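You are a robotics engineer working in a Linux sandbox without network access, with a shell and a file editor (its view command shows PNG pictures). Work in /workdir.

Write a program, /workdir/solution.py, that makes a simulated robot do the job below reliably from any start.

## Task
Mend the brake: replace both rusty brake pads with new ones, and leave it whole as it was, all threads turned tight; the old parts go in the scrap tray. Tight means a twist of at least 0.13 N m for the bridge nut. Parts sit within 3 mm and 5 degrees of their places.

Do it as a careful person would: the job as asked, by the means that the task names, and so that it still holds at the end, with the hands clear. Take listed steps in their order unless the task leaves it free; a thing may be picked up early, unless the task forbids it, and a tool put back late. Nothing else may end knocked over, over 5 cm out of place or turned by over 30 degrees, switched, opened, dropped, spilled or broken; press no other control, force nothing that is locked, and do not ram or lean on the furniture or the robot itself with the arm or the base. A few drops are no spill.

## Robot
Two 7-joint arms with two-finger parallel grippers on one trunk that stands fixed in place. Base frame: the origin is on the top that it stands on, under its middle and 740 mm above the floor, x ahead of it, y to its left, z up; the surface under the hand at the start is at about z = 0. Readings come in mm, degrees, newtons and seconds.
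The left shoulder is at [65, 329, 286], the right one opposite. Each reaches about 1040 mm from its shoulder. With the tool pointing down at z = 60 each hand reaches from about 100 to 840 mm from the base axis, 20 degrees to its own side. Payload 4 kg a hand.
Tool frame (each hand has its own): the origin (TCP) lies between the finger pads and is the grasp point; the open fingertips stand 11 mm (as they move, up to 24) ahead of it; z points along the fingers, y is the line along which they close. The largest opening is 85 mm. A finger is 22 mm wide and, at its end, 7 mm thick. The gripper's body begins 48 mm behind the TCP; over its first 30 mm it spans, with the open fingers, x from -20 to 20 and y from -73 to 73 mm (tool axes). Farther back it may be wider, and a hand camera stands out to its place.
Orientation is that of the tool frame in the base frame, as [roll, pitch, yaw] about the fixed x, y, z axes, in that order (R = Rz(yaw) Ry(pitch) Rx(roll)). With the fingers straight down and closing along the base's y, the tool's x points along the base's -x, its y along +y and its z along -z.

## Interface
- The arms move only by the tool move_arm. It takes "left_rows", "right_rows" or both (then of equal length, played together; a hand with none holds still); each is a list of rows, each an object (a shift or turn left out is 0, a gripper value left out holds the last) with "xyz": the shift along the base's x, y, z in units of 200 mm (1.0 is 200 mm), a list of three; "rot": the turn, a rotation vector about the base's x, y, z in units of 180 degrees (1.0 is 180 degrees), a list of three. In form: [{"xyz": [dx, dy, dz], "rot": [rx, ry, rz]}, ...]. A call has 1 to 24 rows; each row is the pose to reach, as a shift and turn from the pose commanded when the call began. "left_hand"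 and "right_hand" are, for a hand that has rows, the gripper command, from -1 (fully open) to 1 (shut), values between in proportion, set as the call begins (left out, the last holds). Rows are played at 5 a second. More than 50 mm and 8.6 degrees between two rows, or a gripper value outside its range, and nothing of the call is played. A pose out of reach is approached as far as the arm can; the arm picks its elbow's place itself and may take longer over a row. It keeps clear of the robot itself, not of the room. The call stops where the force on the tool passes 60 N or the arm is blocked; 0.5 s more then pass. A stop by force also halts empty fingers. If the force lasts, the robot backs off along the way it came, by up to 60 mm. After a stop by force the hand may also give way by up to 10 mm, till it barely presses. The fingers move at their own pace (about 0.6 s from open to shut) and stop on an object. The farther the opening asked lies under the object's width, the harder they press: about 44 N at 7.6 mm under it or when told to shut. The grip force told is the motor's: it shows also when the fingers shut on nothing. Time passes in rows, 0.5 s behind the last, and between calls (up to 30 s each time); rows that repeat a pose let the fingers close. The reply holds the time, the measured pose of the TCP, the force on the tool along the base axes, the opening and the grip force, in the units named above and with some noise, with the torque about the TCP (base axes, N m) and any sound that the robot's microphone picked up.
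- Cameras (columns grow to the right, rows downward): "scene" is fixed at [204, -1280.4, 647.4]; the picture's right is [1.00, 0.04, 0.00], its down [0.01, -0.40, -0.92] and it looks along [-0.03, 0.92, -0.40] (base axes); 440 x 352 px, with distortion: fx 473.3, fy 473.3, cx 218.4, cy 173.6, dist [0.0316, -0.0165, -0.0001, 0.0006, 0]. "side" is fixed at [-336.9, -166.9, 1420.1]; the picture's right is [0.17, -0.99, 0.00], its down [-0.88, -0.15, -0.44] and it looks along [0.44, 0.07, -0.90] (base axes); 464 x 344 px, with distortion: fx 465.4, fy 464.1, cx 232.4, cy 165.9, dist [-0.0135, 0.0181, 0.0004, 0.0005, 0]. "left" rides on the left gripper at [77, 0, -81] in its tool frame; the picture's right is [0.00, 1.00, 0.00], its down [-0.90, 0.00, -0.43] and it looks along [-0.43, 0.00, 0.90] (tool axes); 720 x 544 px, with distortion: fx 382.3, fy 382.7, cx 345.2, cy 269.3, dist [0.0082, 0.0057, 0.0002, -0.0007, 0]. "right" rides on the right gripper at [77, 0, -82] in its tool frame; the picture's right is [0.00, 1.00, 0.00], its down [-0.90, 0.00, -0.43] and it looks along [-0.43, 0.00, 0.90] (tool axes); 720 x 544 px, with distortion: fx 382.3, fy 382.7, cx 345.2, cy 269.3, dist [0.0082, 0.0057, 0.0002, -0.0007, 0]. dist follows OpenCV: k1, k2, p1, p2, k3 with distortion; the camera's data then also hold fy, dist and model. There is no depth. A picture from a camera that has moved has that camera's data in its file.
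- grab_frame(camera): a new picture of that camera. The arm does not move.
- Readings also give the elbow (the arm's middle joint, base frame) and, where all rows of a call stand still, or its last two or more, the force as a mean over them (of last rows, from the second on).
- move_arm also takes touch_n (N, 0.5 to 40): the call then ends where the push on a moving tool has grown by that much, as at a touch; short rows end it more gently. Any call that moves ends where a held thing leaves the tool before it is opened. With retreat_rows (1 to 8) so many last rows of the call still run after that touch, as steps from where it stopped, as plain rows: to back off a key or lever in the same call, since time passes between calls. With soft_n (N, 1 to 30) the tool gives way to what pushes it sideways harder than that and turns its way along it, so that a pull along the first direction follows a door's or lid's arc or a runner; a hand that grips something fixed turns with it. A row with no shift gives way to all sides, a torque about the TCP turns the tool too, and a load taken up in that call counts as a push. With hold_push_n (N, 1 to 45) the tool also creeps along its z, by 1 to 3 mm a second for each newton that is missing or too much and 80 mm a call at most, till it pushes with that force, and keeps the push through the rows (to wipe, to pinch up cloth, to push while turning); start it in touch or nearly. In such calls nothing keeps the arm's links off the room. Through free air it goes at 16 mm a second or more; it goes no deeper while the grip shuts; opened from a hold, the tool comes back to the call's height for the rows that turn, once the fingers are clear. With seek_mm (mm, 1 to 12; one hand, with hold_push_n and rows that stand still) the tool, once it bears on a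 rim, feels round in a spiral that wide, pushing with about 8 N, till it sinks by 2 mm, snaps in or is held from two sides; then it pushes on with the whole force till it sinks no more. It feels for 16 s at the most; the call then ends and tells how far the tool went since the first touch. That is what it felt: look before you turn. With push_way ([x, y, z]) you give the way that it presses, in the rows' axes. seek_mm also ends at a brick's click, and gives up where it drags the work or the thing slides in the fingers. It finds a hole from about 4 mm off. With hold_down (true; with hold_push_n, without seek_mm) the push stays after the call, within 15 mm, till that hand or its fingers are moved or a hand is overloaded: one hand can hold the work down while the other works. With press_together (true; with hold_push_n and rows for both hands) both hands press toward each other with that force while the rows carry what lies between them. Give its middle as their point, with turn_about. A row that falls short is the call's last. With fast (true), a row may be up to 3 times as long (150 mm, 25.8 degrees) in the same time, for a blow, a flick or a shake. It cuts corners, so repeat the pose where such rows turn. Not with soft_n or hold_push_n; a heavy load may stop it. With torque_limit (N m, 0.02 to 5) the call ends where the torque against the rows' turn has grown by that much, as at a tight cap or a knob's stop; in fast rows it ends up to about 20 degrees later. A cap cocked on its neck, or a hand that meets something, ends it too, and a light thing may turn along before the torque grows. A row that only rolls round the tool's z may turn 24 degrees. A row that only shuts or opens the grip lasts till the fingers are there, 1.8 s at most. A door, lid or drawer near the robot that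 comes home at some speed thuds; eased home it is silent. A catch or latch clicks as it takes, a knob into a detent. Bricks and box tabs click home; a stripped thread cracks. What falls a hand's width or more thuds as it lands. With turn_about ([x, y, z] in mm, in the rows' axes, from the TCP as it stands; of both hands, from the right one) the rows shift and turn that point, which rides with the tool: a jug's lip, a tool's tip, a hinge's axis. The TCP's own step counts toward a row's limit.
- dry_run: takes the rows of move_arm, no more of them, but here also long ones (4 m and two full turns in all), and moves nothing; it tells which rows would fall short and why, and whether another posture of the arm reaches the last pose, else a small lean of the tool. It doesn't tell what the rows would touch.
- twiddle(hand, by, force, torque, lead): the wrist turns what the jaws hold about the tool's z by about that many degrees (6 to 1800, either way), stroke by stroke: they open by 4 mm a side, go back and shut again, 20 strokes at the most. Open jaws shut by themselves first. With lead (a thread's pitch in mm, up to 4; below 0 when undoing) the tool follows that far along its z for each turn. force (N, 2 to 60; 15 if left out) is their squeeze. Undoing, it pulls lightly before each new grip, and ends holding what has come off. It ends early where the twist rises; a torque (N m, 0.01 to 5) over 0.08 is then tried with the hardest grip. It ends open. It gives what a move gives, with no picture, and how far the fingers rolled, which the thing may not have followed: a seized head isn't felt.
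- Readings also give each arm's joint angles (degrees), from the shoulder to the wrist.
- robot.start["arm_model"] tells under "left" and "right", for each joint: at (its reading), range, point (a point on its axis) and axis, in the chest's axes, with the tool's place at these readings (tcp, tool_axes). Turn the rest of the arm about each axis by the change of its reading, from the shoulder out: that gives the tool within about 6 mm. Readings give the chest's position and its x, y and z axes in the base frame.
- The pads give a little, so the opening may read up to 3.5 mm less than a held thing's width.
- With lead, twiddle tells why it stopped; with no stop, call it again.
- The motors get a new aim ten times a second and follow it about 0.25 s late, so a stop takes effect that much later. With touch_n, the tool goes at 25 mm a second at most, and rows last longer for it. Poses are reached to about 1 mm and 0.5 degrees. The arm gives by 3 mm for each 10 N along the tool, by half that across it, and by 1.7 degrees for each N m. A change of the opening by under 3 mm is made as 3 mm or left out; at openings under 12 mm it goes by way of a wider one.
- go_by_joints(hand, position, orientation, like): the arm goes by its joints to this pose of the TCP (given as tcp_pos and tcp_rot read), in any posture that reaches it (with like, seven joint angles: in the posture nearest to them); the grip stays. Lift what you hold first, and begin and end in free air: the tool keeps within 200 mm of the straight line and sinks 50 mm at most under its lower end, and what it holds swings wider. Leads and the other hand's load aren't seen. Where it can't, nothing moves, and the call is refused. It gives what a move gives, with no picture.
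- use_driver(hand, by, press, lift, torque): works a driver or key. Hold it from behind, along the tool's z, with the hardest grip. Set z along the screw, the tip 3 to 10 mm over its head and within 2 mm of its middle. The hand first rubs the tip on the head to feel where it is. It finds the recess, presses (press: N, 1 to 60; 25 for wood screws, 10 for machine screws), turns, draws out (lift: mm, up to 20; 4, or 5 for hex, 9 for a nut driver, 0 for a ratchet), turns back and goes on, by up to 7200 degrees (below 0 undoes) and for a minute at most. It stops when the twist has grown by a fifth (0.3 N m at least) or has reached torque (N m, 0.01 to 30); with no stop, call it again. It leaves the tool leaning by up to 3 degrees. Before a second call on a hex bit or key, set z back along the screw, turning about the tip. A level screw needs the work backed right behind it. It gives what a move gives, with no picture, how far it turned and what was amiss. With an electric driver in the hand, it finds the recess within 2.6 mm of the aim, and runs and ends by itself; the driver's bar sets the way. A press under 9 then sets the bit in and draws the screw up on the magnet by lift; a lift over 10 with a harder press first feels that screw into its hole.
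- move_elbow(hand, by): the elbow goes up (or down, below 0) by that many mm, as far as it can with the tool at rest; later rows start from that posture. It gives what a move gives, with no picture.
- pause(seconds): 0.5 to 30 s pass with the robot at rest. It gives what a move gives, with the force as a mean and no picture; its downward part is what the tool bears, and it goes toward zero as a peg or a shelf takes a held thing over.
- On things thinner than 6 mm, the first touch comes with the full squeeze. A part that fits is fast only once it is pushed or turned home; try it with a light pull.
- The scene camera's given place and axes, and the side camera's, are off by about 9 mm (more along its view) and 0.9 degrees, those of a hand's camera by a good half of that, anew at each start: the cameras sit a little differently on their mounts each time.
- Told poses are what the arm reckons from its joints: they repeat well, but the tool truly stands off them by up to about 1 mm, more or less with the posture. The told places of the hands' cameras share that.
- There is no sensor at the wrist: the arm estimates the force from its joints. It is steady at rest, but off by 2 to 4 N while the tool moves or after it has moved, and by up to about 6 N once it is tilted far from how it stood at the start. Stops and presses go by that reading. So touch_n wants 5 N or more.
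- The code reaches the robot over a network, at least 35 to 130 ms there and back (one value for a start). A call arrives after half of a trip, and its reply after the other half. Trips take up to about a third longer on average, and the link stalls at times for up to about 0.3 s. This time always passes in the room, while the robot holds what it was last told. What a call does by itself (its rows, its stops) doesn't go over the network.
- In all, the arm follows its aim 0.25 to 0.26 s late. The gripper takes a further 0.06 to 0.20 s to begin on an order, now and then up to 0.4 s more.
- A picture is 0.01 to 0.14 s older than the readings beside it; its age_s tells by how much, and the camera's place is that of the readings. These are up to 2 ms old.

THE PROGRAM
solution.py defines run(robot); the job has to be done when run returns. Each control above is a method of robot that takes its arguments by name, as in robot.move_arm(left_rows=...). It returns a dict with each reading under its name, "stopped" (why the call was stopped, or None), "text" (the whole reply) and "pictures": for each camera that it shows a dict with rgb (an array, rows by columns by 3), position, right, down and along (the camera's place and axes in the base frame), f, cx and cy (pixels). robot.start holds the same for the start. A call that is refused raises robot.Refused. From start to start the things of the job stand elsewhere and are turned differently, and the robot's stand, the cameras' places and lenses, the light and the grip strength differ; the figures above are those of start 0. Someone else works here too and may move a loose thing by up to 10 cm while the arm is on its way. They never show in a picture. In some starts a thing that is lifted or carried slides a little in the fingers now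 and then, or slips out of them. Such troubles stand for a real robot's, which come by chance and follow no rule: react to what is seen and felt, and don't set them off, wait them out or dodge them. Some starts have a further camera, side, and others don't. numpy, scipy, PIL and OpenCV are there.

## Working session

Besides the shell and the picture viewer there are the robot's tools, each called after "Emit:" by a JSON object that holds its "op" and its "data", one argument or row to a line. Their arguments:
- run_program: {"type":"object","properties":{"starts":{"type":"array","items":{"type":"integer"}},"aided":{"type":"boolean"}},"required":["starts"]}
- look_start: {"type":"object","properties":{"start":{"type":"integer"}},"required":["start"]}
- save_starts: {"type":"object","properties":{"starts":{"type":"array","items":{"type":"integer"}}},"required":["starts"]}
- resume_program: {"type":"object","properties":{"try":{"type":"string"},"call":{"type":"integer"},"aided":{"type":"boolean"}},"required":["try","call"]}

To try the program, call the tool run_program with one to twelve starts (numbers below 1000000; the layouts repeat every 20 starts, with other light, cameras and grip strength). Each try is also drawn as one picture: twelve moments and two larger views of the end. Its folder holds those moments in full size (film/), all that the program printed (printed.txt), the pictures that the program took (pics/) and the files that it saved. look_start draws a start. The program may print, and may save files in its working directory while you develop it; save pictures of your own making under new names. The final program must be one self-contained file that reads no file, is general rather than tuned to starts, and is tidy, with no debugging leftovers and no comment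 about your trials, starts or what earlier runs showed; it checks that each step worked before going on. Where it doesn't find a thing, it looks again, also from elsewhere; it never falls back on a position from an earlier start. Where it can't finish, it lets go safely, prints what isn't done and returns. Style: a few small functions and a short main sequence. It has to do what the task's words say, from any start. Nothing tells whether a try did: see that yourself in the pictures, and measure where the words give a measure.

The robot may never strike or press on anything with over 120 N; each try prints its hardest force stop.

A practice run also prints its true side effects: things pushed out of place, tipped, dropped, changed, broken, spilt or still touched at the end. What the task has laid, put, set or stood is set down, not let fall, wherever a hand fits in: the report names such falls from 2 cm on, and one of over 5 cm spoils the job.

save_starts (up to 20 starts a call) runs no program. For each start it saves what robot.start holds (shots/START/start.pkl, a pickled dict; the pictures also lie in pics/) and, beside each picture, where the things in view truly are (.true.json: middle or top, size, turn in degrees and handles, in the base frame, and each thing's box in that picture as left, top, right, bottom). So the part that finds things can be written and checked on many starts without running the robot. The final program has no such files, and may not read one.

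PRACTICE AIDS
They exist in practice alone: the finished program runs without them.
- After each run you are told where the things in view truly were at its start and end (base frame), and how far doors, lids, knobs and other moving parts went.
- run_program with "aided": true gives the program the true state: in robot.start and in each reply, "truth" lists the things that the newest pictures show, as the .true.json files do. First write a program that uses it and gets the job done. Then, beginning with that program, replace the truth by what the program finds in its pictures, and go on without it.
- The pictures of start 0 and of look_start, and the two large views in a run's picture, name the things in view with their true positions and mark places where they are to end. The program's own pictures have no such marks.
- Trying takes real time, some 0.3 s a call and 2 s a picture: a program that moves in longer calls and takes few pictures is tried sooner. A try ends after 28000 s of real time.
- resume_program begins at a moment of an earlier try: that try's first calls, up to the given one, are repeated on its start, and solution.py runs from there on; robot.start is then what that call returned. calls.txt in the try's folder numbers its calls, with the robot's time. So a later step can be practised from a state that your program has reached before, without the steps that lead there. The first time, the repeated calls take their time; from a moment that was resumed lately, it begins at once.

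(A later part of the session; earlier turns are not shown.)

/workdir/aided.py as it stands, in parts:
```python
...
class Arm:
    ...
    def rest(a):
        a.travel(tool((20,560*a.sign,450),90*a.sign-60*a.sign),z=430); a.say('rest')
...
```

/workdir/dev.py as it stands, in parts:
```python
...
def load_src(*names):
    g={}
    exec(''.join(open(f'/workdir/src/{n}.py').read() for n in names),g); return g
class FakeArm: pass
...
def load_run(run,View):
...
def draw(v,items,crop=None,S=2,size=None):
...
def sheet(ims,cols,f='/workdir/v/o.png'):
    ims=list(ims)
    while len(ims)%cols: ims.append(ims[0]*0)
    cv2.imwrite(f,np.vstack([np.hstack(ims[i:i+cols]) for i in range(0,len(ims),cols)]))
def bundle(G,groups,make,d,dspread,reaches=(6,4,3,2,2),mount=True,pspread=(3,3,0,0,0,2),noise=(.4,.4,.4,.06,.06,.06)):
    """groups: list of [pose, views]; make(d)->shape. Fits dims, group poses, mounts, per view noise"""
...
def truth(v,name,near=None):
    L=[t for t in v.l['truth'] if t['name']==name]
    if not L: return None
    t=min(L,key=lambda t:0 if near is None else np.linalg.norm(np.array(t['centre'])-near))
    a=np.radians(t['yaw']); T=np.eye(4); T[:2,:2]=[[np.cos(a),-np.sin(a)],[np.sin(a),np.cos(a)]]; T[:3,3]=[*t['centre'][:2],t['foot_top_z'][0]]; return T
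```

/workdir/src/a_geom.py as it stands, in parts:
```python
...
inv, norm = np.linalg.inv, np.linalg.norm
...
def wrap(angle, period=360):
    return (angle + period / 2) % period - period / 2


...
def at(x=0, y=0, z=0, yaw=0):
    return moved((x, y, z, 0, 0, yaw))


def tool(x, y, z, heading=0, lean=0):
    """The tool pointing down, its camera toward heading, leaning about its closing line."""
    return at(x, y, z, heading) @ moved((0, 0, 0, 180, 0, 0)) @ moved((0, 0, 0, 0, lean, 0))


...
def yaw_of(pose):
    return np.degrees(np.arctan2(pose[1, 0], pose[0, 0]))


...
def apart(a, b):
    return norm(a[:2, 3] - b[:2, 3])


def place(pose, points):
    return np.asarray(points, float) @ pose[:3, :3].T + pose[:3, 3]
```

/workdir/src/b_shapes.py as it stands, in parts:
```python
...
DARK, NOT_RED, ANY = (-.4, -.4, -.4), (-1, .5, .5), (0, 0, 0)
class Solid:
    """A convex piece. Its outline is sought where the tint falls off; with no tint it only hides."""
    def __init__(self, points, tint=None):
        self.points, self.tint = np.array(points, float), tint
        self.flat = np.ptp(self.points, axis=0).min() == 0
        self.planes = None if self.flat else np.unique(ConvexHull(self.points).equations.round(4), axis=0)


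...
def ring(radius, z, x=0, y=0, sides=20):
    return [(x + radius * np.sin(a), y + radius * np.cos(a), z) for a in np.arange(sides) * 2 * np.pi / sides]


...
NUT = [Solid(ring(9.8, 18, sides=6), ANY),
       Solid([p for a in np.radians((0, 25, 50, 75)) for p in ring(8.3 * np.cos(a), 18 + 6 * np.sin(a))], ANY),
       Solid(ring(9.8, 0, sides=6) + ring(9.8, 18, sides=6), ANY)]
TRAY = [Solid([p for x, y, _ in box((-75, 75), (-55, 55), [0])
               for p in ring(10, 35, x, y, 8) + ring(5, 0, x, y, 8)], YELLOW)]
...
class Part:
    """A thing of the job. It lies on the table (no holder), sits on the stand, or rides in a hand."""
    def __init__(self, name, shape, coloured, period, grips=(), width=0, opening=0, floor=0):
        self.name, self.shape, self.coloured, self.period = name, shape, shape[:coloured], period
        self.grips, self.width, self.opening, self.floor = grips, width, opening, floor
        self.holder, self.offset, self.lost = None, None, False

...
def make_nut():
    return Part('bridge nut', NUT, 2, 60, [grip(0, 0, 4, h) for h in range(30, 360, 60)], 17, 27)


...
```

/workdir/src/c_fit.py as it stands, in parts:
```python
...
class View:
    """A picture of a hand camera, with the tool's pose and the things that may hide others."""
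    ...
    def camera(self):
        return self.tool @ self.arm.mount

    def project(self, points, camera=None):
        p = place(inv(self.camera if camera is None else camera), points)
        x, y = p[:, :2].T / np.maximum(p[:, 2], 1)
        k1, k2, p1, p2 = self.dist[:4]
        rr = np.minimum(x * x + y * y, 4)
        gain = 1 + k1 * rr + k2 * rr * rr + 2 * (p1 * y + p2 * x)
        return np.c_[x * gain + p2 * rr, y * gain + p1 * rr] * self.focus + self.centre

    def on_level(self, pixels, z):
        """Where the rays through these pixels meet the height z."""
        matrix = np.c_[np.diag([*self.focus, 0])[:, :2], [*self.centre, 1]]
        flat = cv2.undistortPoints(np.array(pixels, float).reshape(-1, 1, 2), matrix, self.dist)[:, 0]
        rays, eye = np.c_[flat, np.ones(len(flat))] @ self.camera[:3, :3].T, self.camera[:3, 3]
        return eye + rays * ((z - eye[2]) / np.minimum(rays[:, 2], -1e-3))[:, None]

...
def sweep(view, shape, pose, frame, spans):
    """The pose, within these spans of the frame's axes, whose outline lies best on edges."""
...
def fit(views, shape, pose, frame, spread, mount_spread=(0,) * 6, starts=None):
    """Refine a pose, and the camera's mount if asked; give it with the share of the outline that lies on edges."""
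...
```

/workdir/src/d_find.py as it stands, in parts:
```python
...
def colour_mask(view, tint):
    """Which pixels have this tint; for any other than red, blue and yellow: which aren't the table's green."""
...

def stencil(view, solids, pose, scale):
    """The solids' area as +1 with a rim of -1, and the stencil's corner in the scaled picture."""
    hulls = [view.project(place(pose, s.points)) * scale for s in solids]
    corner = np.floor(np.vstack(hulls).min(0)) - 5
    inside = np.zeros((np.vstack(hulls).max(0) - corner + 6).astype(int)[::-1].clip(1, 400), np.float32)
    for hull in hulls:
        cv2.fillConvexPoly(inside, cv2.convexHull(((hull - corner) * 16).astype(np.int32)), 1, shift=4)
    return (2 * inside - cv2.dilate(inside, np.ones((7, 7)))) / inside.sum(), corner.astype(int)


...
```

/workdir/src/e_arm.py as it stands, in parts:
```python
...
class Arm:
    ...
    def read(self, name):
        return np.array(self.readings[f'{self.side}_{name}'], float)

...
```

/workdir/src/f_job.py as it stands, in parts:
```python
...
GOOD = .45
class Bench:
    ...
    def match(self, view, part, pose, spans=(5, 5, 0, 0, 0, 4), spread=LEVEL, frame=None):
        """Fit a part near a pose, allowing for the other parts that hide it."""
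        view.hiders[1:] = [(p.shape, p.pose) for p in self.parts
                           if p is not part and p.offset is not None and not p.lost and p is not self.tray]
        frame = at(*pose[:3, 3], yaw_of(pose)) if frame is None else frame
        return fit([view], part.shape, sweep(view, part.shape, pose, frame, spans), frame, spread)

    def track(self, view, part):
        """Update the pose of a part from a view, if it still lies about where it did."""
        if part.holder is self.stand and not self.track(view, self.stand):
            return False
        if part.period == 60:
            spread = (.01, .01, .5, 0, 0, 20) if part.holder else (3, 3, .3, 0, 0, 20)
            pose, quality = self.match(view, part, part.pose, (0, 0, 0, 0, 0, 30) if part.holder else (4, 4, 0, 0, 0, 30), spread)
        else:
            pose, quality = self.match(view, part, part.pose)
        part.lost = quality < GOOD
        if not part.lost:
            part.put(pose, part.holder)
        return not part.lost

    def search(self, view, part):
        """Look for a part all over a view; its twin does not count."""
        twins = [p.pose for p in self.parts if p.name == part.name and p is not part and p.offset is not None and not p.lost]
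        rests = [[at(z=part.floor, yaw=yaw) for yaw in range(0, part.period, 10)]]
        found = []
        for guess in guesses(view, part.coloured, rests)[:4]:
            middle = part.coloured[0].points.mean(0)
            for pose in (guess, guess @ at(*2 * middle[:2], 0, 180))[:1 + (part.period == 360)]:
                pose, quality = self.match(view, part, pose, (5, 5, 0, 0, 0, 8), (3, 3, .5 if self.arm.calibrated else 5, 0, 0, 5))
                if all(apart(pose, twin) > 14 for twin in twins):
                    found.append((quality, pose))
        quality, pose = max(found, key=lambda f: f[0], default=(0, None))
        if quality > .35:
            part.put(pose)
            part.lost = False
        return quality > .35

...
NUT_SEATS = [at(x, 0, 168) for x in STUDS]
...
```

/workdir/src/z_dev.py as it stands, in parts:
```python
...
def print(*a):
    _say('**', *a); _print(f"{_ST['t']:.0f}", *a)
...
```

```bash
cd /workdir && head -32 runs/010_start0/trace.txt; head -48 runs/010_start6/trace.txt
cat >> dev.py <<'E'
ALL=('a_geom','b_shapes','c_fit','d_find','e_arm','f_job')
def load_log(run,View):
    L=pickle.load(open(f'/workdir/runs/{run}/log.pkl','rb'))
    fs=[f for f in sorted(glob.glob(f'/workdir/runs/{run}/pics/*.png')) if '/000_' not in f]; fs.sort(key=lambda f:int(f.split('/')[-1].split('_')[0]))
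    V={}
    class Lazy(dict):
        def __missing__(s,n):
            l,f=V[n]; a=FakeArm(); a.mount=l['mount']; a.pose=l['T']; a.opening=l['w']; a.calibrated=True
            pic=dict(l['cam'],rgb=cv2.imread(f)[...,::-1]); v=View(pic,a); v.l=l; v.raw=pic['rgb']; v.f=f; v.n=n; return v
    for l,f in zip(L['views'],fs): V[l['n']]=(l,f)
    return L,Lazy()
def shapes(G): return {'brake':G['STAND'],'scrap tray':G['TRAY'],'bridge':G['BRIDGE'],'clip':G['CLIP'],'bridge nut':G['NUT'],'rusty pad':G['pad_shape'](G['ANY']),'new pad':G['pad_shape'](G['BLUE'])}
def fit_image(G,V,f,size=390,pose=None):
    S=shapes(G); v=V[f['n']]; v.hiders[1:]=[(S[n],p) for n,p in f['hiders'] if n!='scrap tray']
    im=draw(v,[(S[f['name']],f['pose'] if pose is None else pose)],size,S=3); cv2.putText(im,f"{v.f.split('/')[3]} #{f['n']} q{f['q']:.2f}",(3,14),0,.5,(0,255,255),1); return im
E
cat > showfit.py <<'E'
from dev import *
# showfit.py name cols run:n,n ...
G=load_src(*ALL); ims=[]
for a in sys.argv[3:]:
    run,ns=a.split(':'); L,V=load_log(run,G['View'])
    for f in L['fits']:
        if sys.argv[1] in f['name'] and (ns=='' or str(f['n']) in ns.split(',')): ims.append(fit_image(G,V,f,1560//max(int(sys.argv[2]),3)))
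sheet(ims[:24],int(sys.argv[2]))
E
python3 showfit.py nut 6 010_start0: 010_start6:
```

```text
0 #0 ===== use  cpu 0
21 #7   fit brake z450 q0.54 d[-0.1 -0.2  0.6  0.   0.  -0.3] err [-9.6 -3.1  0.6] 179.7
21 #7   fit brake z450 q0.75 d[ 0.1  0.1  0.2  0.   0.  -0.2] err [ 0.3 -3.1  0.2] -0.2
21 #7   fit brake z450 q0.54 d[-0.5  3.2  0.9  0.   0.  -0.3] err [-9.5 -3.1  0.9] 179.7
21 #7   fit brake z450 q0.75 d[ 0.5 -3.4  0.3  0.   0.  -0.2] err [ 0.3 -3.1  0.3] -0.2
22 #9   fit brake z384 q0.88 d[ 0.   0.5  0.6  0.1 -0.3  0.2] err [ 0.6 -2.6  0.7] -0.0
23 #11   fit brake z276 q0.80 d[ 0.8  0.6  0.2 -0.2 -0.2  0.1] err [ 1.1 -1.5  0.3] -0.1
26 #13   fit brake z275 q0.81 d[-0.7 -0.2  0.1 -0.2  0.3  0.1] err [-1.5 -0.9  0.2] -0.0
29 #15   fit brake z276 q0.72 d[-1.2  1.6  0.2  0.5  0.3  0.1] err [-1.   1.6  0.4] -0.1
29 #15 calibrated left [ 73.54  -0.06 -81.36 -19.52 -19.95  88.37] err [ 0. -0.  0.] -0.1
29 #15 ===== remove_nut bridge nut cpu 1
35 #19   fit brake z305 q0.77 d[ 0.1 -0.1 -0.1  0.   0.  -0.2] err [-0.1 -0.2 -0.1] -0.3
35 #19   fit bridge nut z305 q0.46 d[-0.   0.   0.   0.   0.   2.4] err [ 0.1 -0.2 -0.1] 2.2
36 #21   fit brake z235 q0.81 d[-0.2  0.  -0.2  0.   0.   0.1] err [-0.   0.  -0.3] -0.2
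36 #21   fit bridge nut z235 q0.36 d[  0.   -0.   -0.    0.    0.  -11.1] err [ 0.1  0.  -0.4] -8.8
36 #21 ** the bridge nut is not where it was
44 #27   fit brake z279 q0.77 d[-0.1 -0.2  0.   0.   0.  -0. ] err [-0.2  0.1 -0.2] -0.2
44 #27   fit bridge nut z279 q0.45 d[-0.   0.   0.   0.   0.  -4.9] err [-0.1  0.2 -0.2] -2.6
47 #29   fit brake z306 q0.79 d[ 0.8 -0.1  0.1  0.   0.   0. ] err [-0.3 -0.6 -0.1] -0.1
47 #29   fit bridge nut z306 q0.47 d[ 0.   0.   0.   0.   0.  -4.2] err [-0.2 -0.6 -0.1] -6.8
48 #31   fit brake z236 q0.82 d[-0.4  0.4 -0.1  0.   0.  -0. ] err [ 0.1 -0.2 -0.3] -0.1
48 #31   fit bridge nut z236 q0.32 d[-0.   0.   0.   0.   0.  10.4] err [ 0.2 -0.2 -0.2] 3.6
48 #31 ** the bridge nut is not where it was
56 #37   fit brake z281 q0.75 d[-0.3  0.2  0.1  0.   0.  -0. ] err [ 0.3  0.1 -0.1] -0.2
56 #37   fit bridge nut z281 q0.45 d[-0.  -0.   0.   0.   0.   5.9] err [ 0.4  0.1 -0.1] -0.9
59 #39   fit brake z306 q0.78 d[ 0.2 -0.2  0.   0.   0.  -0. ] err [ 0.1 -0.1 -0.1] -0.2
59 #39   fit bridge nut z306 q0.49 d[0. 0. 0. 0. 0. 3.] err [ 0.2 -0.1 -0.1] 2.0
61 #41   fit brake z236 q0.78 d[ 0.3 -0.1 -0.   0.   0.   0. ] err [-0.  -0.4 -0.1] -0.1
61 #41   fit bridge nut z236 q0.34 d[ 0.   0.   0.   0.   0.  -9.5] err [ 0.1 -0.4 -0.1] -7.4
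61 #41 ** the bridge nut is not where it was
68 #47   fit brake z279 q0.77 d[-0.7  0.4 -0.   0.   0.   0.1] err [ 0.4  0.3 -0.2] -0.1
68 #47   fit bridge nut z279 q0.49 d[-0.  -0.   0.1  0.   0.  -4.2] err [ 0.5  0.3 -0.1] -2.0
0 #0 ===== use  cpu 0
19 #8   fit brake z451 q0.50 d[-1.3 -2.   4.4  0.   0.  -0.1] err [-11.1  -4.8   4.4] 179.9
19 #8   fit brake z451 q0.75 d[1.2 2.3 4.9 0.  0.  0.1] err [-0.8 -4.7  4.9] 0.1
19 #8   fit brake z451 q0.49 d[-2.9 -2.2  4.2  0.   0.  -0.1] err [-11.2  -4.9   4.2] 179.9
19 #8   fit brake z451 q0.75 d[2.8 2.7 5.2 0.  0.  0.1] err [-0.7 -4.7  5.2] 0.1
22 #10   fit brake z390 q0.89 d[-0.2  0.7  2.5 -0.2  0.1  0. ] err [ 0.2 -4.8  7.6] 0.1
24 #12   fit brake z280 q0.83 d[ 0.3 -1.1  1.9 -0.4  0.1  0. ] err [ 0.7 -5.2  7.1] 0.1
26 #14   fit brake z280 q0.74 d[-0.1  0.1  1.8  0.1  0.3 -0.1] err [-4.8 -1.   7. ] 0.0
29 #16   fit brake z281 q0.70 d[ 0.2  0.3  1.9  0.4 -0.1  0.1] err [-1.1  5.3  7.1] 0.2
29 #16 calibrated left [ 74.39  -5.47 -74.62 -19.72 -19.77  88.66] err [-0.1 -0.  -0. ] -0.1
29 #16 ===== remove_nut bridge nut cpu 1
35 #20   fit brake z306 q0.77 d[ 0.1 -0.5 -0.2  0.   0.  -0. ] err [-0.6 -0.2 -0.2] -0.1
35 #20   fit bridge nut z306 q0.45 d[ 0.  0.  0.  0.  0. -2.] err [-0.5 -0.2 -0.2] -2.1
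35 #20 ** the bridge nut is not where it was
42 #26   fit brake z279 q0.72 d[-0.1  0.6  0.1  0.   0.  -0. ] err [ 0.  -0.1 -0.1] -0.2
42 #26   fit bridge nut z279 q0.51 d[-0.   0.   0.1  0.   0.  -0.2] err [ 0.2 -0.  -0.1] -0.4
44 #28   fit brake z306 q0.72 d[ 0.2 -0.3 -0.   0.   0.  -0. ] err [-0.2 -0.2 -0.1] -0.2
44 #28   fit bridge nut z306 q0.49 d[ 0.  0.  0.  0.  0. -2.] err [-0.1 -0.2 -0.1] -2.4
46 #30   fit brake z236 q0.78 d[-0.4  0.2 -0.3  0.   0.   0.1] err [ 0.   0.2 -0.4] -0.1
46 #30   fit bridge nut z236 q0.47 d[ 0.   0.   0.   0.   0.  -2.4] err [ 0.1  0.2 -0.3] -4.8
50 #34 took bridge nut 17.8 [ 0.7  2.5 -1. ]
152 #72 set bridge nut [-70. 179.   0.]
152 #72 ===== remove_nut bridge nut cpu 2
159 #76   fit brake z306 q0.76 d[ 0.1 -1.2 -0.   0.   0.   0.2] err [-0.2 -0.9 -0.4] 0.1
159 #76   fit bridge nut z306 q0.37 d[-0.   0.   0.   0.   0.   1.8] err [-0.1 -0.9 -0.4] 1.9
159 #76 ** the bridge nut is not where it was
166 #82   fit brake z280 q0.75 d[-0.5  0.2  0.1  0.   0.   0.1] err [-0.  -0.4 -0.3] 0.2
166 #82   fit bridge nut z280 q0.49 d[-0.   0.   0.   0.   0.   2.2] err [ 0.2 -0.4 -0.3] 2.5
169 #84   fit brake z305 q0.77 d[ 0.1 -0.  -0.   0.   0.  -0.1] err [-0.  -0.5 -0.3] 0.2
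169 #84   fit bridge nut z305 q0.38 d[-0.   0.   0.   0.   0.   0.1] err [ 0.1 -0.5 -0.3] 2.5
169 #84 ** the bridge nut is not where it was
177 #90   fit brake z280 q0.74 d[-0.3  0.2  0.1  0.   0.   0.1] err [ 0.2 -0.2 -0.2] 0.3
177 #90   fit bridge nut z280 q0.45 d[-0.  0.  0.  0.  0.  8.] err [ 0.4 -0.2 -0.2] 10.5
177 #90   fit bridge nut z280 q0.36 d[-2.   1.5  0.   0.   0.   0. ] err [-0.2 -0.2 -0.1] 20.0
179 #92   fit brake z400 q0.88 d[ 0.4 -0.1  0.1  0.   0.  -0.1] err [ 0.1 -0.6 -0.1] 0.2
179 #92   fit bridge nut z400 q0.48 d[-0.   0.   0.   0.   0.   1.4] err [ 0.3 -0.6 -0.1] 3.8
182 #94   fit brake z306 q0.76 d[ 0.1 -0.2  0.1  0.   0.  -0. ] err [-0.1 -0.7 -0. ] 0.2
182 #94   fit bridge nut z306 q0.39 d[-0.   0.   0.   0.   0.  -2.9] err [ 0.  -0.7 -0. ] 0.9
182 #94 ** the bridge nut is not where it was
190 #100   fit brake z281 q0.75 d[-0.4  0.3  0.   0.   0.  -0. ] err [ 0.2 -0.3 -0. ] 0.1
190 #100   fit bridge nut z281 q0.50 d[-0.   0.   0.   0.   0.   0.6] err [ 0.3 -0.3 -0. ] 4.4
193 #102   fit brake z304 q0.77 d[ 0.2 -0.6 -0.   0.   0.   0.1] err [-0.4 -0.5 -0.1] 0.2
193 #102   fit bridge nut z304 q0.43 d[ 0.   0.   0.   0.   0.  -3.1] err [-0.3 -0.5 -0. ] 1.4
193 #102 ** the bridge nut is not where it was
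195 #104 ** not done: the bridge nut is not where it was
```

View /workdir/v/o.png

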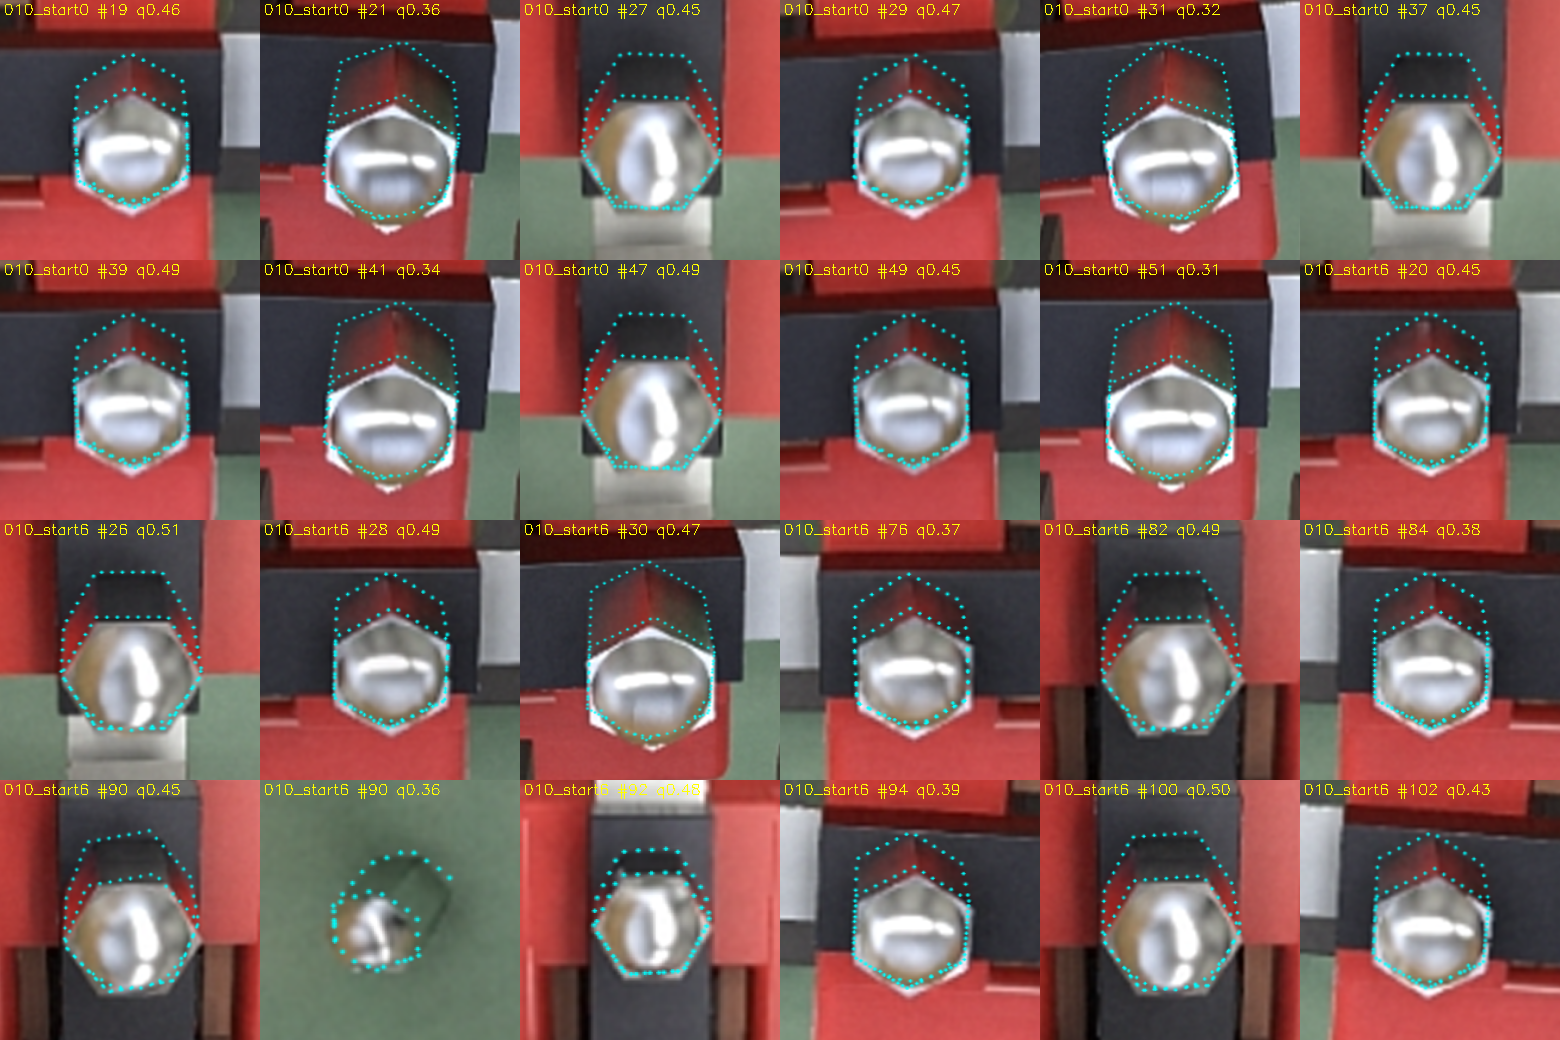

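```bash
cd /workdir && cat > t4.py <<'E'
from dev import *
G=load_src(*ALL); globals().update(G)
gr=[]
for run in('010_start0','010_start6'):
    L,V=load_log(run,View)
    for f in L['fits']:
        if f['name']=='bridge nut' and f['pose'][2,3]>100:
            B=dict(f['hiders'])['brake']; s=min(NUT_SEATS,key=lambda s:apart(B@s,f['pose'])); gr.append([B@s,[V[f['n']]]])
def nut(d): return [Solid(ring(d[0],d[1],sides=6),ANY),Solid([p for a in np.radians((0,25,50,75)) for p in ring(d[2]*np.cos(a),d[1]+(d[3]-d[1])*np.sin(a))],ANY),Solid(ring(d[0],0,sides=6)+ring(d[0],d[1],sides=6),ANY)]
d,nz=bundle(G,gr,nut,[9.8,20,8.2,24],[.3,2,.5,.3],mount=False,reaches=(3,2,2,2),pspread=(.05,.05,0,0,0,.1),noise=(.1,.1,.1,0,0,0))
sheet([draw(g[1][0],[(nut(d),g[0])],260,S=4) for g in gr[:12]],6)
for g in gr:
    v=g[1][0]; o=[]
    for S in (nut(d),nut(d)[:1],nut(d)[:2]):
        P=g[0]@at(yaw=17); P=sweep(v,S,P,P,(0,0,0,0,0,30)); P,q=fit([v],S,P,P,(.3,.3,.3,0,0,20)); o+=[q,wrap(yaw_of(P)-yaw_of(g[0]),60)]
    print(v.n,int(v.tool[2,3]),np.array(o).round(2),end=' | ')
E
python3 t4.py
```

```text
dims [ 9.93 21.14  8.52 24.03] inl 0.82 med 0.43
19 305 [0.69 0.04 0.76 0.22 0.71 0.22] | 21 235 [ 0.72 -0.06  0.83  0.17  0.7  -0.07] | 27 279 [  0.69   0.28   0.71  -1.04   0.46 -27.57] | 29 306 [0.69 0.67 0.75 0.63 0.71 0.49] | 31 235 [ 0.74  0.08  0.83 -0.05  0.71 -0.  ] | 37 280 [0.67 2.36 0.71 2.16 0.72 2.08] | 39 305 [0.7  0.41 0.78 1.35 0.72 1.52] | 41 235 [ 0.71  0.08  0.83 -0.04  0.71  0.  ] | 47 279 [0.61 0.   0.62 0.55 0.59 0.88] | 49 306 [0.68 0.7  0.77 1.01 0.75 0.95] | 51 235 [0.73 0.22 0.83 0.41 0.72 0.48] | 20 305 [ 0.71 -0.24  0.78  1.3   0.71 -0.19] | 26 279 [0.62 2.93 0.58 2.1  0.67 1.63] | 28 306 [ 0.72 -0.06  0.78  1.95  0.69 -0.09] | 30 236 [0.76 0.21 0.83 0.33 0.72 0.07]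 | 76 305 [ 0.66 -0.37  0.67  1.42  0.64  1.28] | 82 280 [ 0.77  0.53  0.69 -0.05  0.7  -0.14] | 84 305 [ 0.68 -0.31  0.73  1.25  0.68  0.7 ] | 90 280 [ 0.74  0.04  0.76  0.12  0.7  -0.72] | 92 399 [0.71 0.14 0.69 1.04 0.66 0.66] | 94 306 [0.71 1.2  0.73 1.72 0.73 2.02] | 100 280 [ 0.73  0.95  0.71 -0.74  0.65 -0.98] | 102 304 [0.73 1.24 0.76 2.04 0.74 0.21] | 
```

View /workdir/v/o.png

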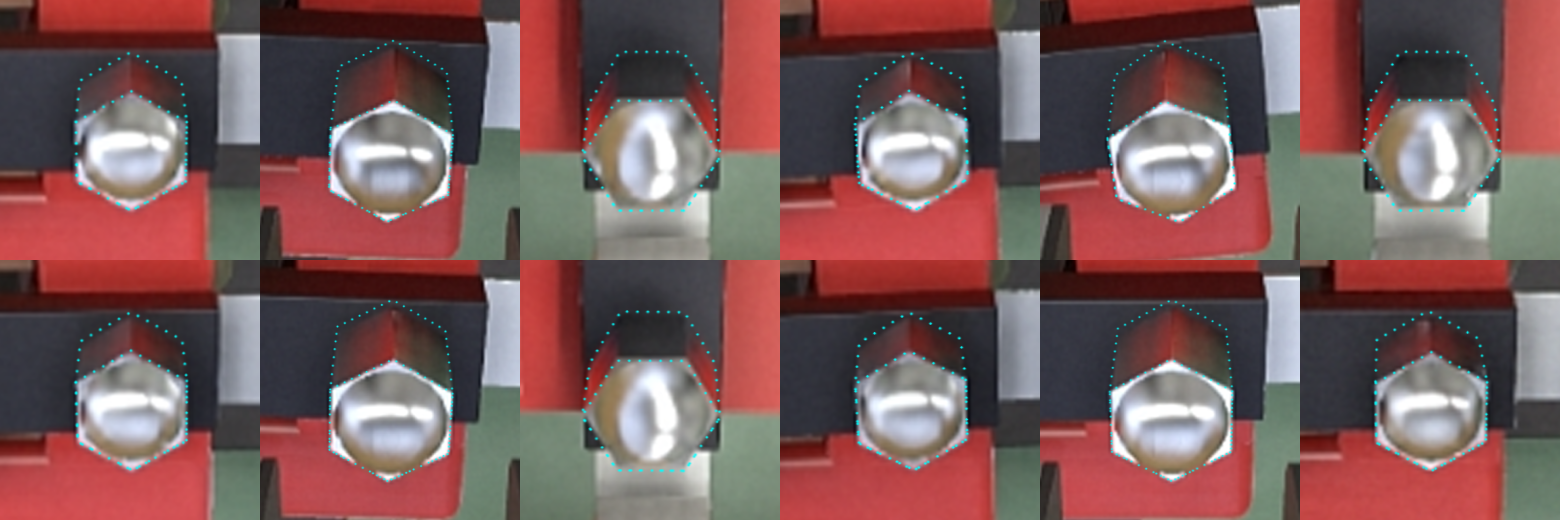

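```bash
cd /workdir && python3 - <<'E'
s=open('src/b_shapes.py').read()
i=s.index('NUT = ['); j=s.index('TRAY = [')
s=s[:i]+"NUT = [Solid(ring(9.9, 21, sides=6), ANY), Solid(ring(9.9, 0, sides=6) + ring(9.9, 21, sides=6), ANY)]\n"+s[j:]
s=s.replace("Part('bridge nut', NUT, 2,","Part('bridge nut', NUT, 1,")
open('src/b_shapes.py','w').write(s)
s=open('src/f_job.py').read()
i=s.index("        if part.period == 60:"); j=s.index("        part.lost = quality < GOOD")
s=s[:i]+'''        if part.period == 60:
            slack = .01 if part.holder else 4
            pose, quality = max((self.match(view, part, part.pose @ at(yaw=yaw), (slack, slack, 0, 0, 0, 10),
                                            (slack, slack, .4, 0, 0, 20)) for yaw in (0, -20, 20)), key=lambda m: m[1])
        else:
            pose, quality = self.match(view, part, part.pose)
'''+s[j:]
open('src/f_job.py','w').write(s)
E
cat > t5.py <<'E'
from dev import *
G=load_src(*ALL); globals().update(G)
V=load_run('008_start4',View); M=pickle.load(open('v/mount4.pkl','rb'))
for v in V: v.arm.mount=M[v.l['side']]; v.arm.calibrated=True
def bench():
    b=Bench.__new__(Bench)
    G['Arm']=lambda *a:None
    class R: start={}
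    Bench.__init__(b,R); return b
NAMES={'brake':'brake stand','bridge':'black caliper bridge','clip':'pad retainer clip','rusty pad':'rusty brake pad','new pad':'new brake pad'}
def go(get,idx):
  for i in idx:
    v=V[i]; b=bench(); b.arm=v.arm; part=get(b); qs=[]
    old=b.match
    def m(*a,**k):
        r=old(*a,**k); T=truth(v,NAMES.get(part.name,part.name),r[0][:3,3]); e=np.r_[(r[0]-T)[:2,3],wrap(yaw_of(r[0])-yaw_of(T),part.period)] if T is not None else np.full(3,99.)
        qs.append(f"{r[1]:.2f}"+(f"({e[0]:.1f} {e[1]:.1f} {e[2]:.0f})" if norm(e[:2])<15 else 'X')); return r
    b.match=m
    ok=b.search(v,part); qs.append('|')
    if ok: b.track(v,part)
    print(part.name,i,v.l['tag'],int(v.tool[2,3]),*qs)
if __name__=='__main__':
  go(lambda b:b.nuts[0],[12,19,30,31,43,60,76,77,78,86,87,88,96])
  go(lambda b:b.bridge,[30,31,37,43,60,68,69,70,76])
  go(lambda b:b.clip,[30,31,37,43,60,61,68])
  go(lambda b:b.new_pads[0],[2,5,46,47,53,54,60])
E
python3 t5.py
```

```text
bridge nut 12 left nut 97 0.68(0.2 0.3 1) | 0.65(0.1 0.4 -0) 0.54(0.6 0.9 -7) 0.47(1.0 0.7 14)
bridge nut 19 left nut 97 0.64(-0.6 0.2 1) 0.45(3.3 1.8 -8) | 0.66(-0.6 -0.0 -1) 0.68(-0.6 0.1 -1) 0.46(0.5 0.8 16)
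bridge nut 30 survey 419 0.40(-0.7 -4.0 22) 0.57(0.0 -0.8 0) 0.00X 0.00X | 0.57(0.3 -0.6 1) 0.57(0.2 -0.6 -7) 0.57(0.3 -0.6 7)
bridge nut 31 calib 270 0.36(-0.6 -1.6 2) 0.54(-0.3 -0.5 4) | 0.51(-0.4 -0.5 1) 0.51(-0.3 -0.5 -2) 0.51(-1.4 -0.6 27)
bridge nut 43 tray 264 0.25(-0.4 0.2 22) 0.43(-0.6 1.1 12) | 0.35(-0.9 1.2 13) 0.47(-1.2 1.4 -8) 0.45(-0.7 1.3 -27)
bridge nut 60 search clip 250 0.52(1.6 0.7 2) 0.49(4.2 2.4 12) | 0.53(1.6 0.8 2) 0.48(1.6 0.3 -13) 0.53(1.2 0.8 19)
bridge nut 76 search nut 249 0.61(0.3 0.0 3) 0.36(3.8 2.9 -18) | 0.68(0.1 0.1 -1) 0.69(0.0 0.1 -4) 0.61(0.2 0.1 3)
bridge nut 77 find nut 158 0.58(1.7 0.2 1) 0.26(2.3 -2.0 2) 0.00X 0.00X | 0.57(1.6 0.2 -2) 0.58(1.6 0.2 -11) 0.49(1.8 0.2 17)
bridge nut 78 near nut 67 0.69(0.9 0.3 1) 0.51(0.3 -0.1 0) | 0.69(0.9 0.3 1) 0.67(0.9 0.3 -0) 0.69(0.9 0.3 1)
bridge nut 86 search nut 251 0.39(5.6 2.6 12) | 0.41(5.7 2.6 11) 0.48(5.0 1.7 -9) 0.51(5.8 2.7 -28)
bridge nut 87 find nut 157 0.55(0.9 0.3 3) | 0.64(-0.5 -0.1 0) 0.52(-0.8 -0.3 -15) 0.60(1.2 0.6 15)
bridge nut 88 near nut 68 0.62(0.5 -0.1 1) | 0.62(0.5 -0.1 0) 0.62(0.5 -0.1 0) 0.59(0.6 -0.1 2)
bridge nut 96 final 299 |
bridge 30 survey 419 0.03X 0.05X 0.88(0.2 -0.3 -1) 0.01X | 0.88(0.3 -0.4 -1)
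bridge 31 calib 270 0.10X 0.00X 0.65X 0.05X | 0.66X
bridge 37 tray 264 0.89(0.7 -0.0 -0) 0.32X 0.12X | 0.89(0.7 -0.0 -0)
bridge 43 tray 264 0.09X 0.91(0.5 -0.3 -0) 0.91(0.5 -0.3 -0) 0.21X | 0.91(0.5 -0.3 -0)
bridge 60 search clip 250 0.88(0.4 -0.1 -1) 0.88(0.4 -0.1 -1) 0.29X 0.41X | 0.88(0.4 -0.1 -1)
bridge 68 search bridge 249 0.64(0.4 -0.1 -0) 0.11X 0.37X | 0.64(0.4 -0.1 -0)
bridge 69 find bridge 155 0.62(0.3 0.2 -1) 0.38X 0.00X 0.42X | 0.62(0.3 0.2 -1)
bridge 70 near bridge 66 0.00X 0.62(0.2 0.1 -1) 0.07X 0.06X | 0.64(0.2 0.1 -1)
bridge 76 search nut 249 0.34X 0.00X 0.55X | 0.55X
clip 30 survey 419 0.83(0.2 -0.3 -1) 0.83(0.3 -0.3 -1) 0.08X 0.19X | 0.83(0.1 -0.2 -1)
clip 31 calib 270 0.41X 0.35X 0.28X 0.02X | 0.41X
clip 37 tray 264 0.63(0.4 0.9 -1) 0.64(0.6 1.0 -1) 0.17X | 0.62(0.3 1.1 -1)
clip 43 tray 264 0.77(0.3 0.5 -1) 0.78(0.2 0.5 -1) 0.07X 0.13X | 0.77(0.3 0.5 -1)
clip 60 search clip 250 0.94(-0.2 0.3 -1) 0.34X 0.37X 0.22X | 0.94(-0.2 0.3 -1)
clip 61 find clip 155 0.45X 0.19X 0.09X 0.00X | 0.47X
clip 68 search bridge 249 0.35X 0.24X 0.29X | 0.35X
new pad 2 survey 421 0.46(-6.8 -3.9 -179) 0.43(1.3 0.1 1) | 0.46(-6.8 -3.8 -179)
new pad 5 calib 269 0.57(-7.7 -3.8 179) 0.70(1.0 -1.0 -0) 0.35(-7.7 -4.6 179) 0.66(0.7 -1.4 -1) | 0.70(1.0 -0.8 -0)
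new pad 46 find new 209 0.48(-8.6 -3.3 -180) 0.86(-0.2 -0.2 -0) 0.42(-8.3 -2.8 180) 0.60(0.0 0.1 -0) | 0.86(-0.2 -0.2 -0)
new pad 47 near new 118 0.60(-8.3 -4.6 180) 0.85(-0.4 -0.2 -0) 0.44(-8.7 -3.0 180) 0.60(-0.3 0.1 -0) | 0.86(-0.4 -0.2 -0)
new pad 53 find new 209 0.56(-8.6 -3.5 180) 0.83(-0.2 -0.3 -0) | 0.83(-0.2 -0.3 -0)
new pad 54 near new 118 0.63(-8.4 -4.0 180) 0.87(-0.4 0.0 -0) | 0.87(-0.4 0.0 -0)
new pad 60 search clip 250 |
```

```bash
cd /workdir && cat > t6.py <<'E'
from t5 import *
ims=[];ms=[]
for i,near in [(77,(389,36)),(78,(389,36)),(86,(439,86)),(87,(439,86)),(88,(439,86)),(60,(389,36)),(19,(389,36)),(76,(439,86))]:
    v=V[i]; T=truth(v,'bridge nut',np.array([*near,12])); ims.append(draw(v,[(NUT,T)],195,S=5))
    v.raw=np.dstack([colour_mask(v,ANY)*255]*3).astype(np.uint8); ms.append(draw(v,[(NUT,T)],195,S=5))
sheet(ims+ms,8)
a=cv2.imread('v/o.png'); b=np.hstack([cv2.resize(np.dstack([colour_mask(V[i],ANY)*255]*3).astype(np.uint8),(390,295),interpolation=cv2.INTER_AREA) for i in(30,43,60,68)]); cv2.imwrite('v/o.png',np.vstack([a,b]))
E
python3 t6.py
```

```text
(no output)
```

View /workdir/v/o.png

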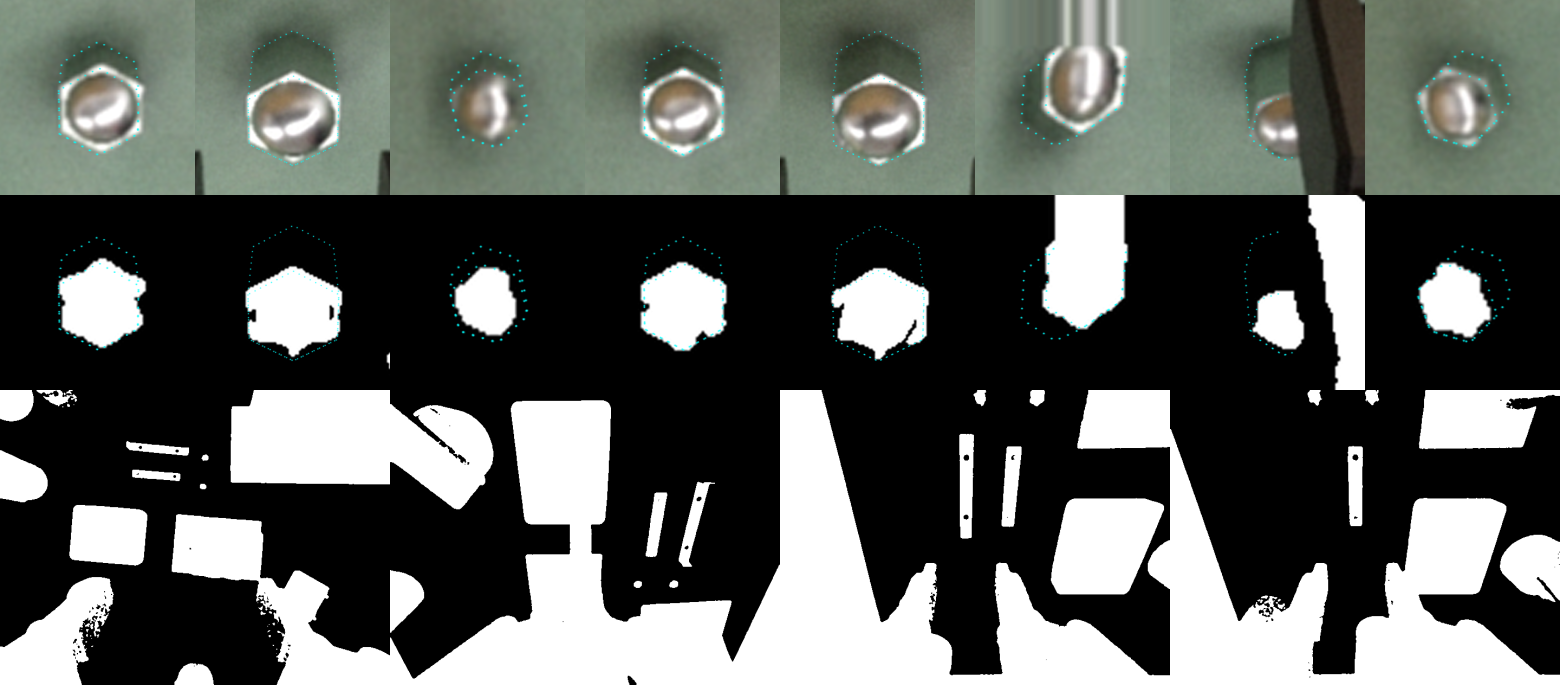

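```bash
cd /workdir && python3 - <<'E'
s=open('src/d_find.py').read()
i=s.index('def stencil')
s=s[:i]+'''def paint(canvas, polygons, value):
    for pixels in polygons:
        cv2.fillConvexPoly(canvas, cv2.convexHull((pixels * 16).astype(np.int32)), value, shift=4)
    return canvas


def stencil(view, solids, pose, scale):
    """Weights that reward colour on the solids and punish it round them, and their corner in the scaled picture."""
    hulls = [view.project(place(pose, s.points)) * scale for s in solids]
    corner = np.floor(np.vstack(hulls).min(0)) - 6
    size = (np.vstack(hulls).max(0) - corner + 7).astype(int).clip(13, 200)
    inside = paint(np.zeros(size[::-1], np.float32), [hull - corner for hull in hulls], 1)
    rim = cv2.dilate(inside, np.ones((9, 9))) - cv2.dilate(inside, np.ones((3, 3)))
    return inside / max(inside.sum(), 1) - rim / max(rim.sum(), 1), corner.astype(int)


def guesses(view, solids, rests):
    """Rough poses of the solids with their scores, one for each patch of their colour and way to rest."""
    mask = colour_mask(view, solids[0].tint).astype(np.float32)
    paint(mask, [view.project(place(view.tool, s.points)) for s in view.hiders[0][0]], .5)
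    patches = cv2.morphologyEx((mask == 1).astype(np.uint8), cv2.MORPH_CLOSE, np.ones((3, 3)))
    _, _, stats, centres = cv2.connectedComponentsWithStats(patches)
    points = np.vstack([s.points for s in solids])
    middle, size = (points.min(0) + points.max(0)) / 2, np.ptp(points, axis=0).max()
    found = []
    for turns in rests:
        level = place(turns[0], middle)[2]
        for stat, spot in zip(stats[1:], view.on_level(centres, level)[1:]):
            span = size * view.focus[0] / norm(spot - view.camera[:3, 3])
            if not .3 < stat[2:4].max() / span < 3 or stat[4] < max(20, span ** 2 / 50):
                continue
            scale = min(1, 60 / span)
            small = cv2.resize(mask, None, fx=scale, fy=scale, interpolation=cv2.INTER_AREA)
            small, reach, tried = np.pad(small, 300, constant_values=.5), int(span * scale * .6), []
            for turn in turns:
                pose = at(*(spot - place(turn, middle))[:2]) @ turn
                weights, corner = stencil(view, solids, pose, scale)
                (left, top), (rows, cols) = (corner + 300 - reach).clip(0, np.array(small.shape[::-1]) - 300), weights.shape
                area = small[top:top + rows + 2 * reach, left:left + cols + 2 * reach]
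                _, score, _, offset = cv2.minMaxLoc(cv2.matchTemplate(area, weights, cv2.TM_CCORR))
                pixel = view.project([spot]) + (np.array(offset) - reach) / scale
                tried.append((score, at(*(view.on_level(pixel, level)[0] - spot)[:2]) @ pose))
            found.append(max(tried, key=lambda t: t[0]))
    return sorted(found, key=lambda t: -t[0])
'''
open('src/d_find.py','w').write(s)
s=open('src/f_job.py').read()
s=s.replace("for guess in guesses(view, part.coloured, rests)[:4]:","for score, guess in guesses(view, part.coloured, rests)[:4]:")
s=s.replace("found.append((quality, pose))","found.append((quality + score, pose))")
s=s.replace("        if quality > .35:\n","        if quality > .9:\n").replace("return quality > .35","return quality > .9")
open('src/f_job.py','w').write(s)
s=open('t5.py').read()
s=s.replace("    ok=b.search(v,part)","    sc=[round(g[0],2) for g in guesses(v,part.coloured,[[at(z=part.floor,yaw=y) for y in range(0,part.period,10)]])[:4]]; qs.append(str(sc))\n    ok=b.search(v,part)").replace("    if ok: b.track(v,part)\n","    qs.append(ok)\n")
s+="  go(lambda b:b.stand,[0,1,2,30,60,76])\n  go(lambda b:b.tray,[0,1,2,30,60,76])\n"
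open('t5.py','w').write(s)
E
python3 t5.py
```

```text
bridge nut 12 left nut 97 [0.97, 0.17] 0.68(0.2 0.3 1) 0.00X | True
bridge nut 19 left nut 97 [0.97, 0.43] 0.64(-0.6 0.2 1) 0.40(1.1 -1.5 2) | True
bridge nut 30 survey 419 [0.71, 0.65, 0.16] 0.40(-0.7 -4.0 22) 0.57(0.0 -0.8 0) 0.33X | True
bridge nut 31 calib 270 [0.86, 0.81, 0.35] 0.28(-0.8 -0.9 22) 0.54(-0.3 -0.5 4) 0.09X | True
bridge nut 43 tray 264 [0.89, 0.79, 0.4] 0.25(-0.4 0.2 22) 0.43(-0.6 1.1 12) 0.04X | True
bridge nut 60 search clip 250 [0.81, 0.6] 0.52(1.6 0.7 2) 0.49(4.2 2.4 12) | True
bridge nut 76 search nut 249 [0.79, 0.68, 0.23] 0.61(0.3 0.0 3) 0.36(3.8 2.9 -18) 0.00X | True
bridge nut 77 find nut 158 [0.96, 0.64] 0.58(1.7 0.2 1) 0.26(2.3 -2.0 2) | True
bridge nut 78 near nut 67 [0.93, 0.72] 0.69(0.9 0.3 1) 0.51(0.3 -0.1 0) | True
bridge nut 86 search nut 251 [0.67, 0.37] 0.39(5.6 2.6 12) 0.00X | True
bridge nut 87 find nut 157 [0.98] 0.55(0.9 0.3 3) | True
bridge nut 88 near nut 68 [0.9, 0.52, 0.3] 0.62(0.5 -0.1 1) 0.23X 0.10X | True
bridge nut 96 final 299 [] | False
bridge 30 survey 419 [0.67, 0.65, 0.52, 0.48] 0.87(0.4 -0.5 -1) 0.88(0.2 -0.4 -1) 0.32X 0.24X | True
bridge 31 calib 270 [0.57, 0.55, 0.54, 0.52] 0.21X 0.20X 0.61X 0.08X | True
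bridge 37 tray 264 [0.69, 0.6, 0.51, 0.44] 0.89(0.7 -0.0 -0) 0.89(0.8 0.0 -0) 0.01X 0.15X | True
bridge 43 tray 264 [0.7, 0.65, 0.58, 0.52] 0.91(0.5 -0.3 -0) 0.91(0.5 -0.3 -0) 0.00X 0.22X | True
bridge 60 search clip 250 [0.84, 0.76, 0.52, 0.49] 0.88(0.4 -0.1 -1) 0.88(0.4 -0.1 -1) 0.56X 0.37X | True
bridge 68 search bridge 249 [0.76, 0.52, 0.51, 0.43] 0.64(0.4 -0.1 -0) 0.12X 0.10X 0.38X | True
bridge 69 find bridge 155 [0.76, 0.45, 0.43, 0.41] 0.62(0.3 0.2 -1) 0.18X 0.38X 0.43X | True
bridge 70 near bridge 66 [0.71, 0.35, 0.15] 0.62(0.1 0.1 -1) 0.05X 0.05X | True
bridge 76 search nut 249 [0.52, 0.49, 0.48, 0.42] 0.12X 0.13X 0.27X 0.26X | False
clip 30 survey 419 [0.74, 0.72, 0.49, 0.46] 0.83(0.1 -0.3 -1) 0.83(0.2 -0.2 -1) 0.33X 0.51X | True
clip 31 calib 270 [0.64, 0.6, 0.52, 0.49] 0.61(-0.4 0.7 -0) 0.66(-0.3 0.7 -0) 0.25X 0.30X | True
clip 37 tray 264 [0.82, 0.72, 0.5, 0.47] 0.63(0.2 1.1 -1) 0.62(0.5 1.0 -1) 0.39X 0.08X | True
clip 43 tray 264 [0.81, 0.73, 0.48, 0.44] 0.76(0.2 0.5 -1) 0.77(0.3 0.5 -1) 0.38X 0.12X | True
clip 60 search clip 250 [0.83, 0.72, 0.51, 0.44] 0.94(-0.2 0.3 -1) 0.94(-0.2 0.3 -1) 0.27X 0.31X | True
clip 61 find clip 155 [0.55, 0.54, 0.42, 0.39] 0.28X 0.93(-0.5 0.6 -0) 0.35X 0.31X | True
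clip 68 search bridge 249 [0.61, 0.52, 0.43, 0.42] 0.30X 0.38X 0.14X 0.34X | True
new pad 2 survey 421 [0.24, 0.16] 0.46(-7.1 -3.4 -179) 0.43(1.4 -0.2 1) 0.27X 0.33X | False
new pad 5 calib 269 [0.48, 0.34] 0.55(-7.6 -4.1 179) 0.70(1.0 -0.8 -0) 0.31(-7.0 -8.1 179) 0.60(1.5 -4.3 -0) | True
new pad 46 find new 209 [0.72, 0.36] 0.47(-8.5 -3.5 -180) 0.86(-0.2 -0.2 -0) 0.42(-8.4 -2.8 180) 0.60(0.0 0.1 -0) | True
new pad 47 near new 118 [0.74, 0.41] 0.60(-8.3 -4.6 180) 0.85(-0.4 -0.2 -0) 0.44(-8.7 -3.0 180) 0.60(-0.3 0.1 -0) | True
new pad 53 find new 209 [0.69] 0.46(-8.6 -3.4 -180) 0.83(-0.2 -0.3 -0) | True
new pad 54 near new 118 [0.74] 0.63(-8.4 -4.0 180) 0.87(-0.4 0.0 -0) | True
new pad 60 search clip 250 [] | False
brake 0 survey 419 [0.48, 0.48, 0.45, 0.12] 0.50(-3.7 -4.1 -180) 0.74(-3.7 -3.9 0) 0.50(-3.8 -4.0 -180) 0.73(-3.7 -3.9 0) 0.49(-3.8 -4.0 180) 0.72(-3.7 -3.9 -0) 0.06X 0.05X | True
brake 1 survey 420 [0.49, 0.16] 0.52(-3.5 -4.1 180) 0.74(-3.5 -4.2 0) 0.02X 0.06X | True
brake 2 survey 421 [0.66, 0.6, 0.16] 0.55(-3.4 -4.1 180) 0.69(-3.5 -4.2 0) 0.54(-3.4 -4.1 -180) 0.68(-3.5 -4.2 0) 0.06X 0.08X | True
brake 30 survey 419 [0.67, 0.16, 0.15, 0.13] 0.62(-3.5 -4.1 -180) 0.82(-3.5 -4.1 0) 0.07X 0.09X 0.07X 0.09X 0.04X 0.05X | True
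brake 60 search clip 250 [0.19] 0.07X 0.06X | False
brake 76 search nut 249 [0.25, 0.17] 0.06X 0.06X 0.08X 0.08X | False
scrap tray 0 survey 419 [0.9] 0.74(0.8 -0.4 0) | True
scrap tray 1 survey 420 [0.65] 0.74X | True
scrap tray 2 survey 421 [0.74] 0.65X | True
scrap tray 30 survey 419 [0.9] 0.74X | True
scrap tray 60 search clip 250 [0.6] 0.48(2.4 -2.5 -0) | True
scrap tray 76 search nut 249 [0.3] 0.29X | False
```

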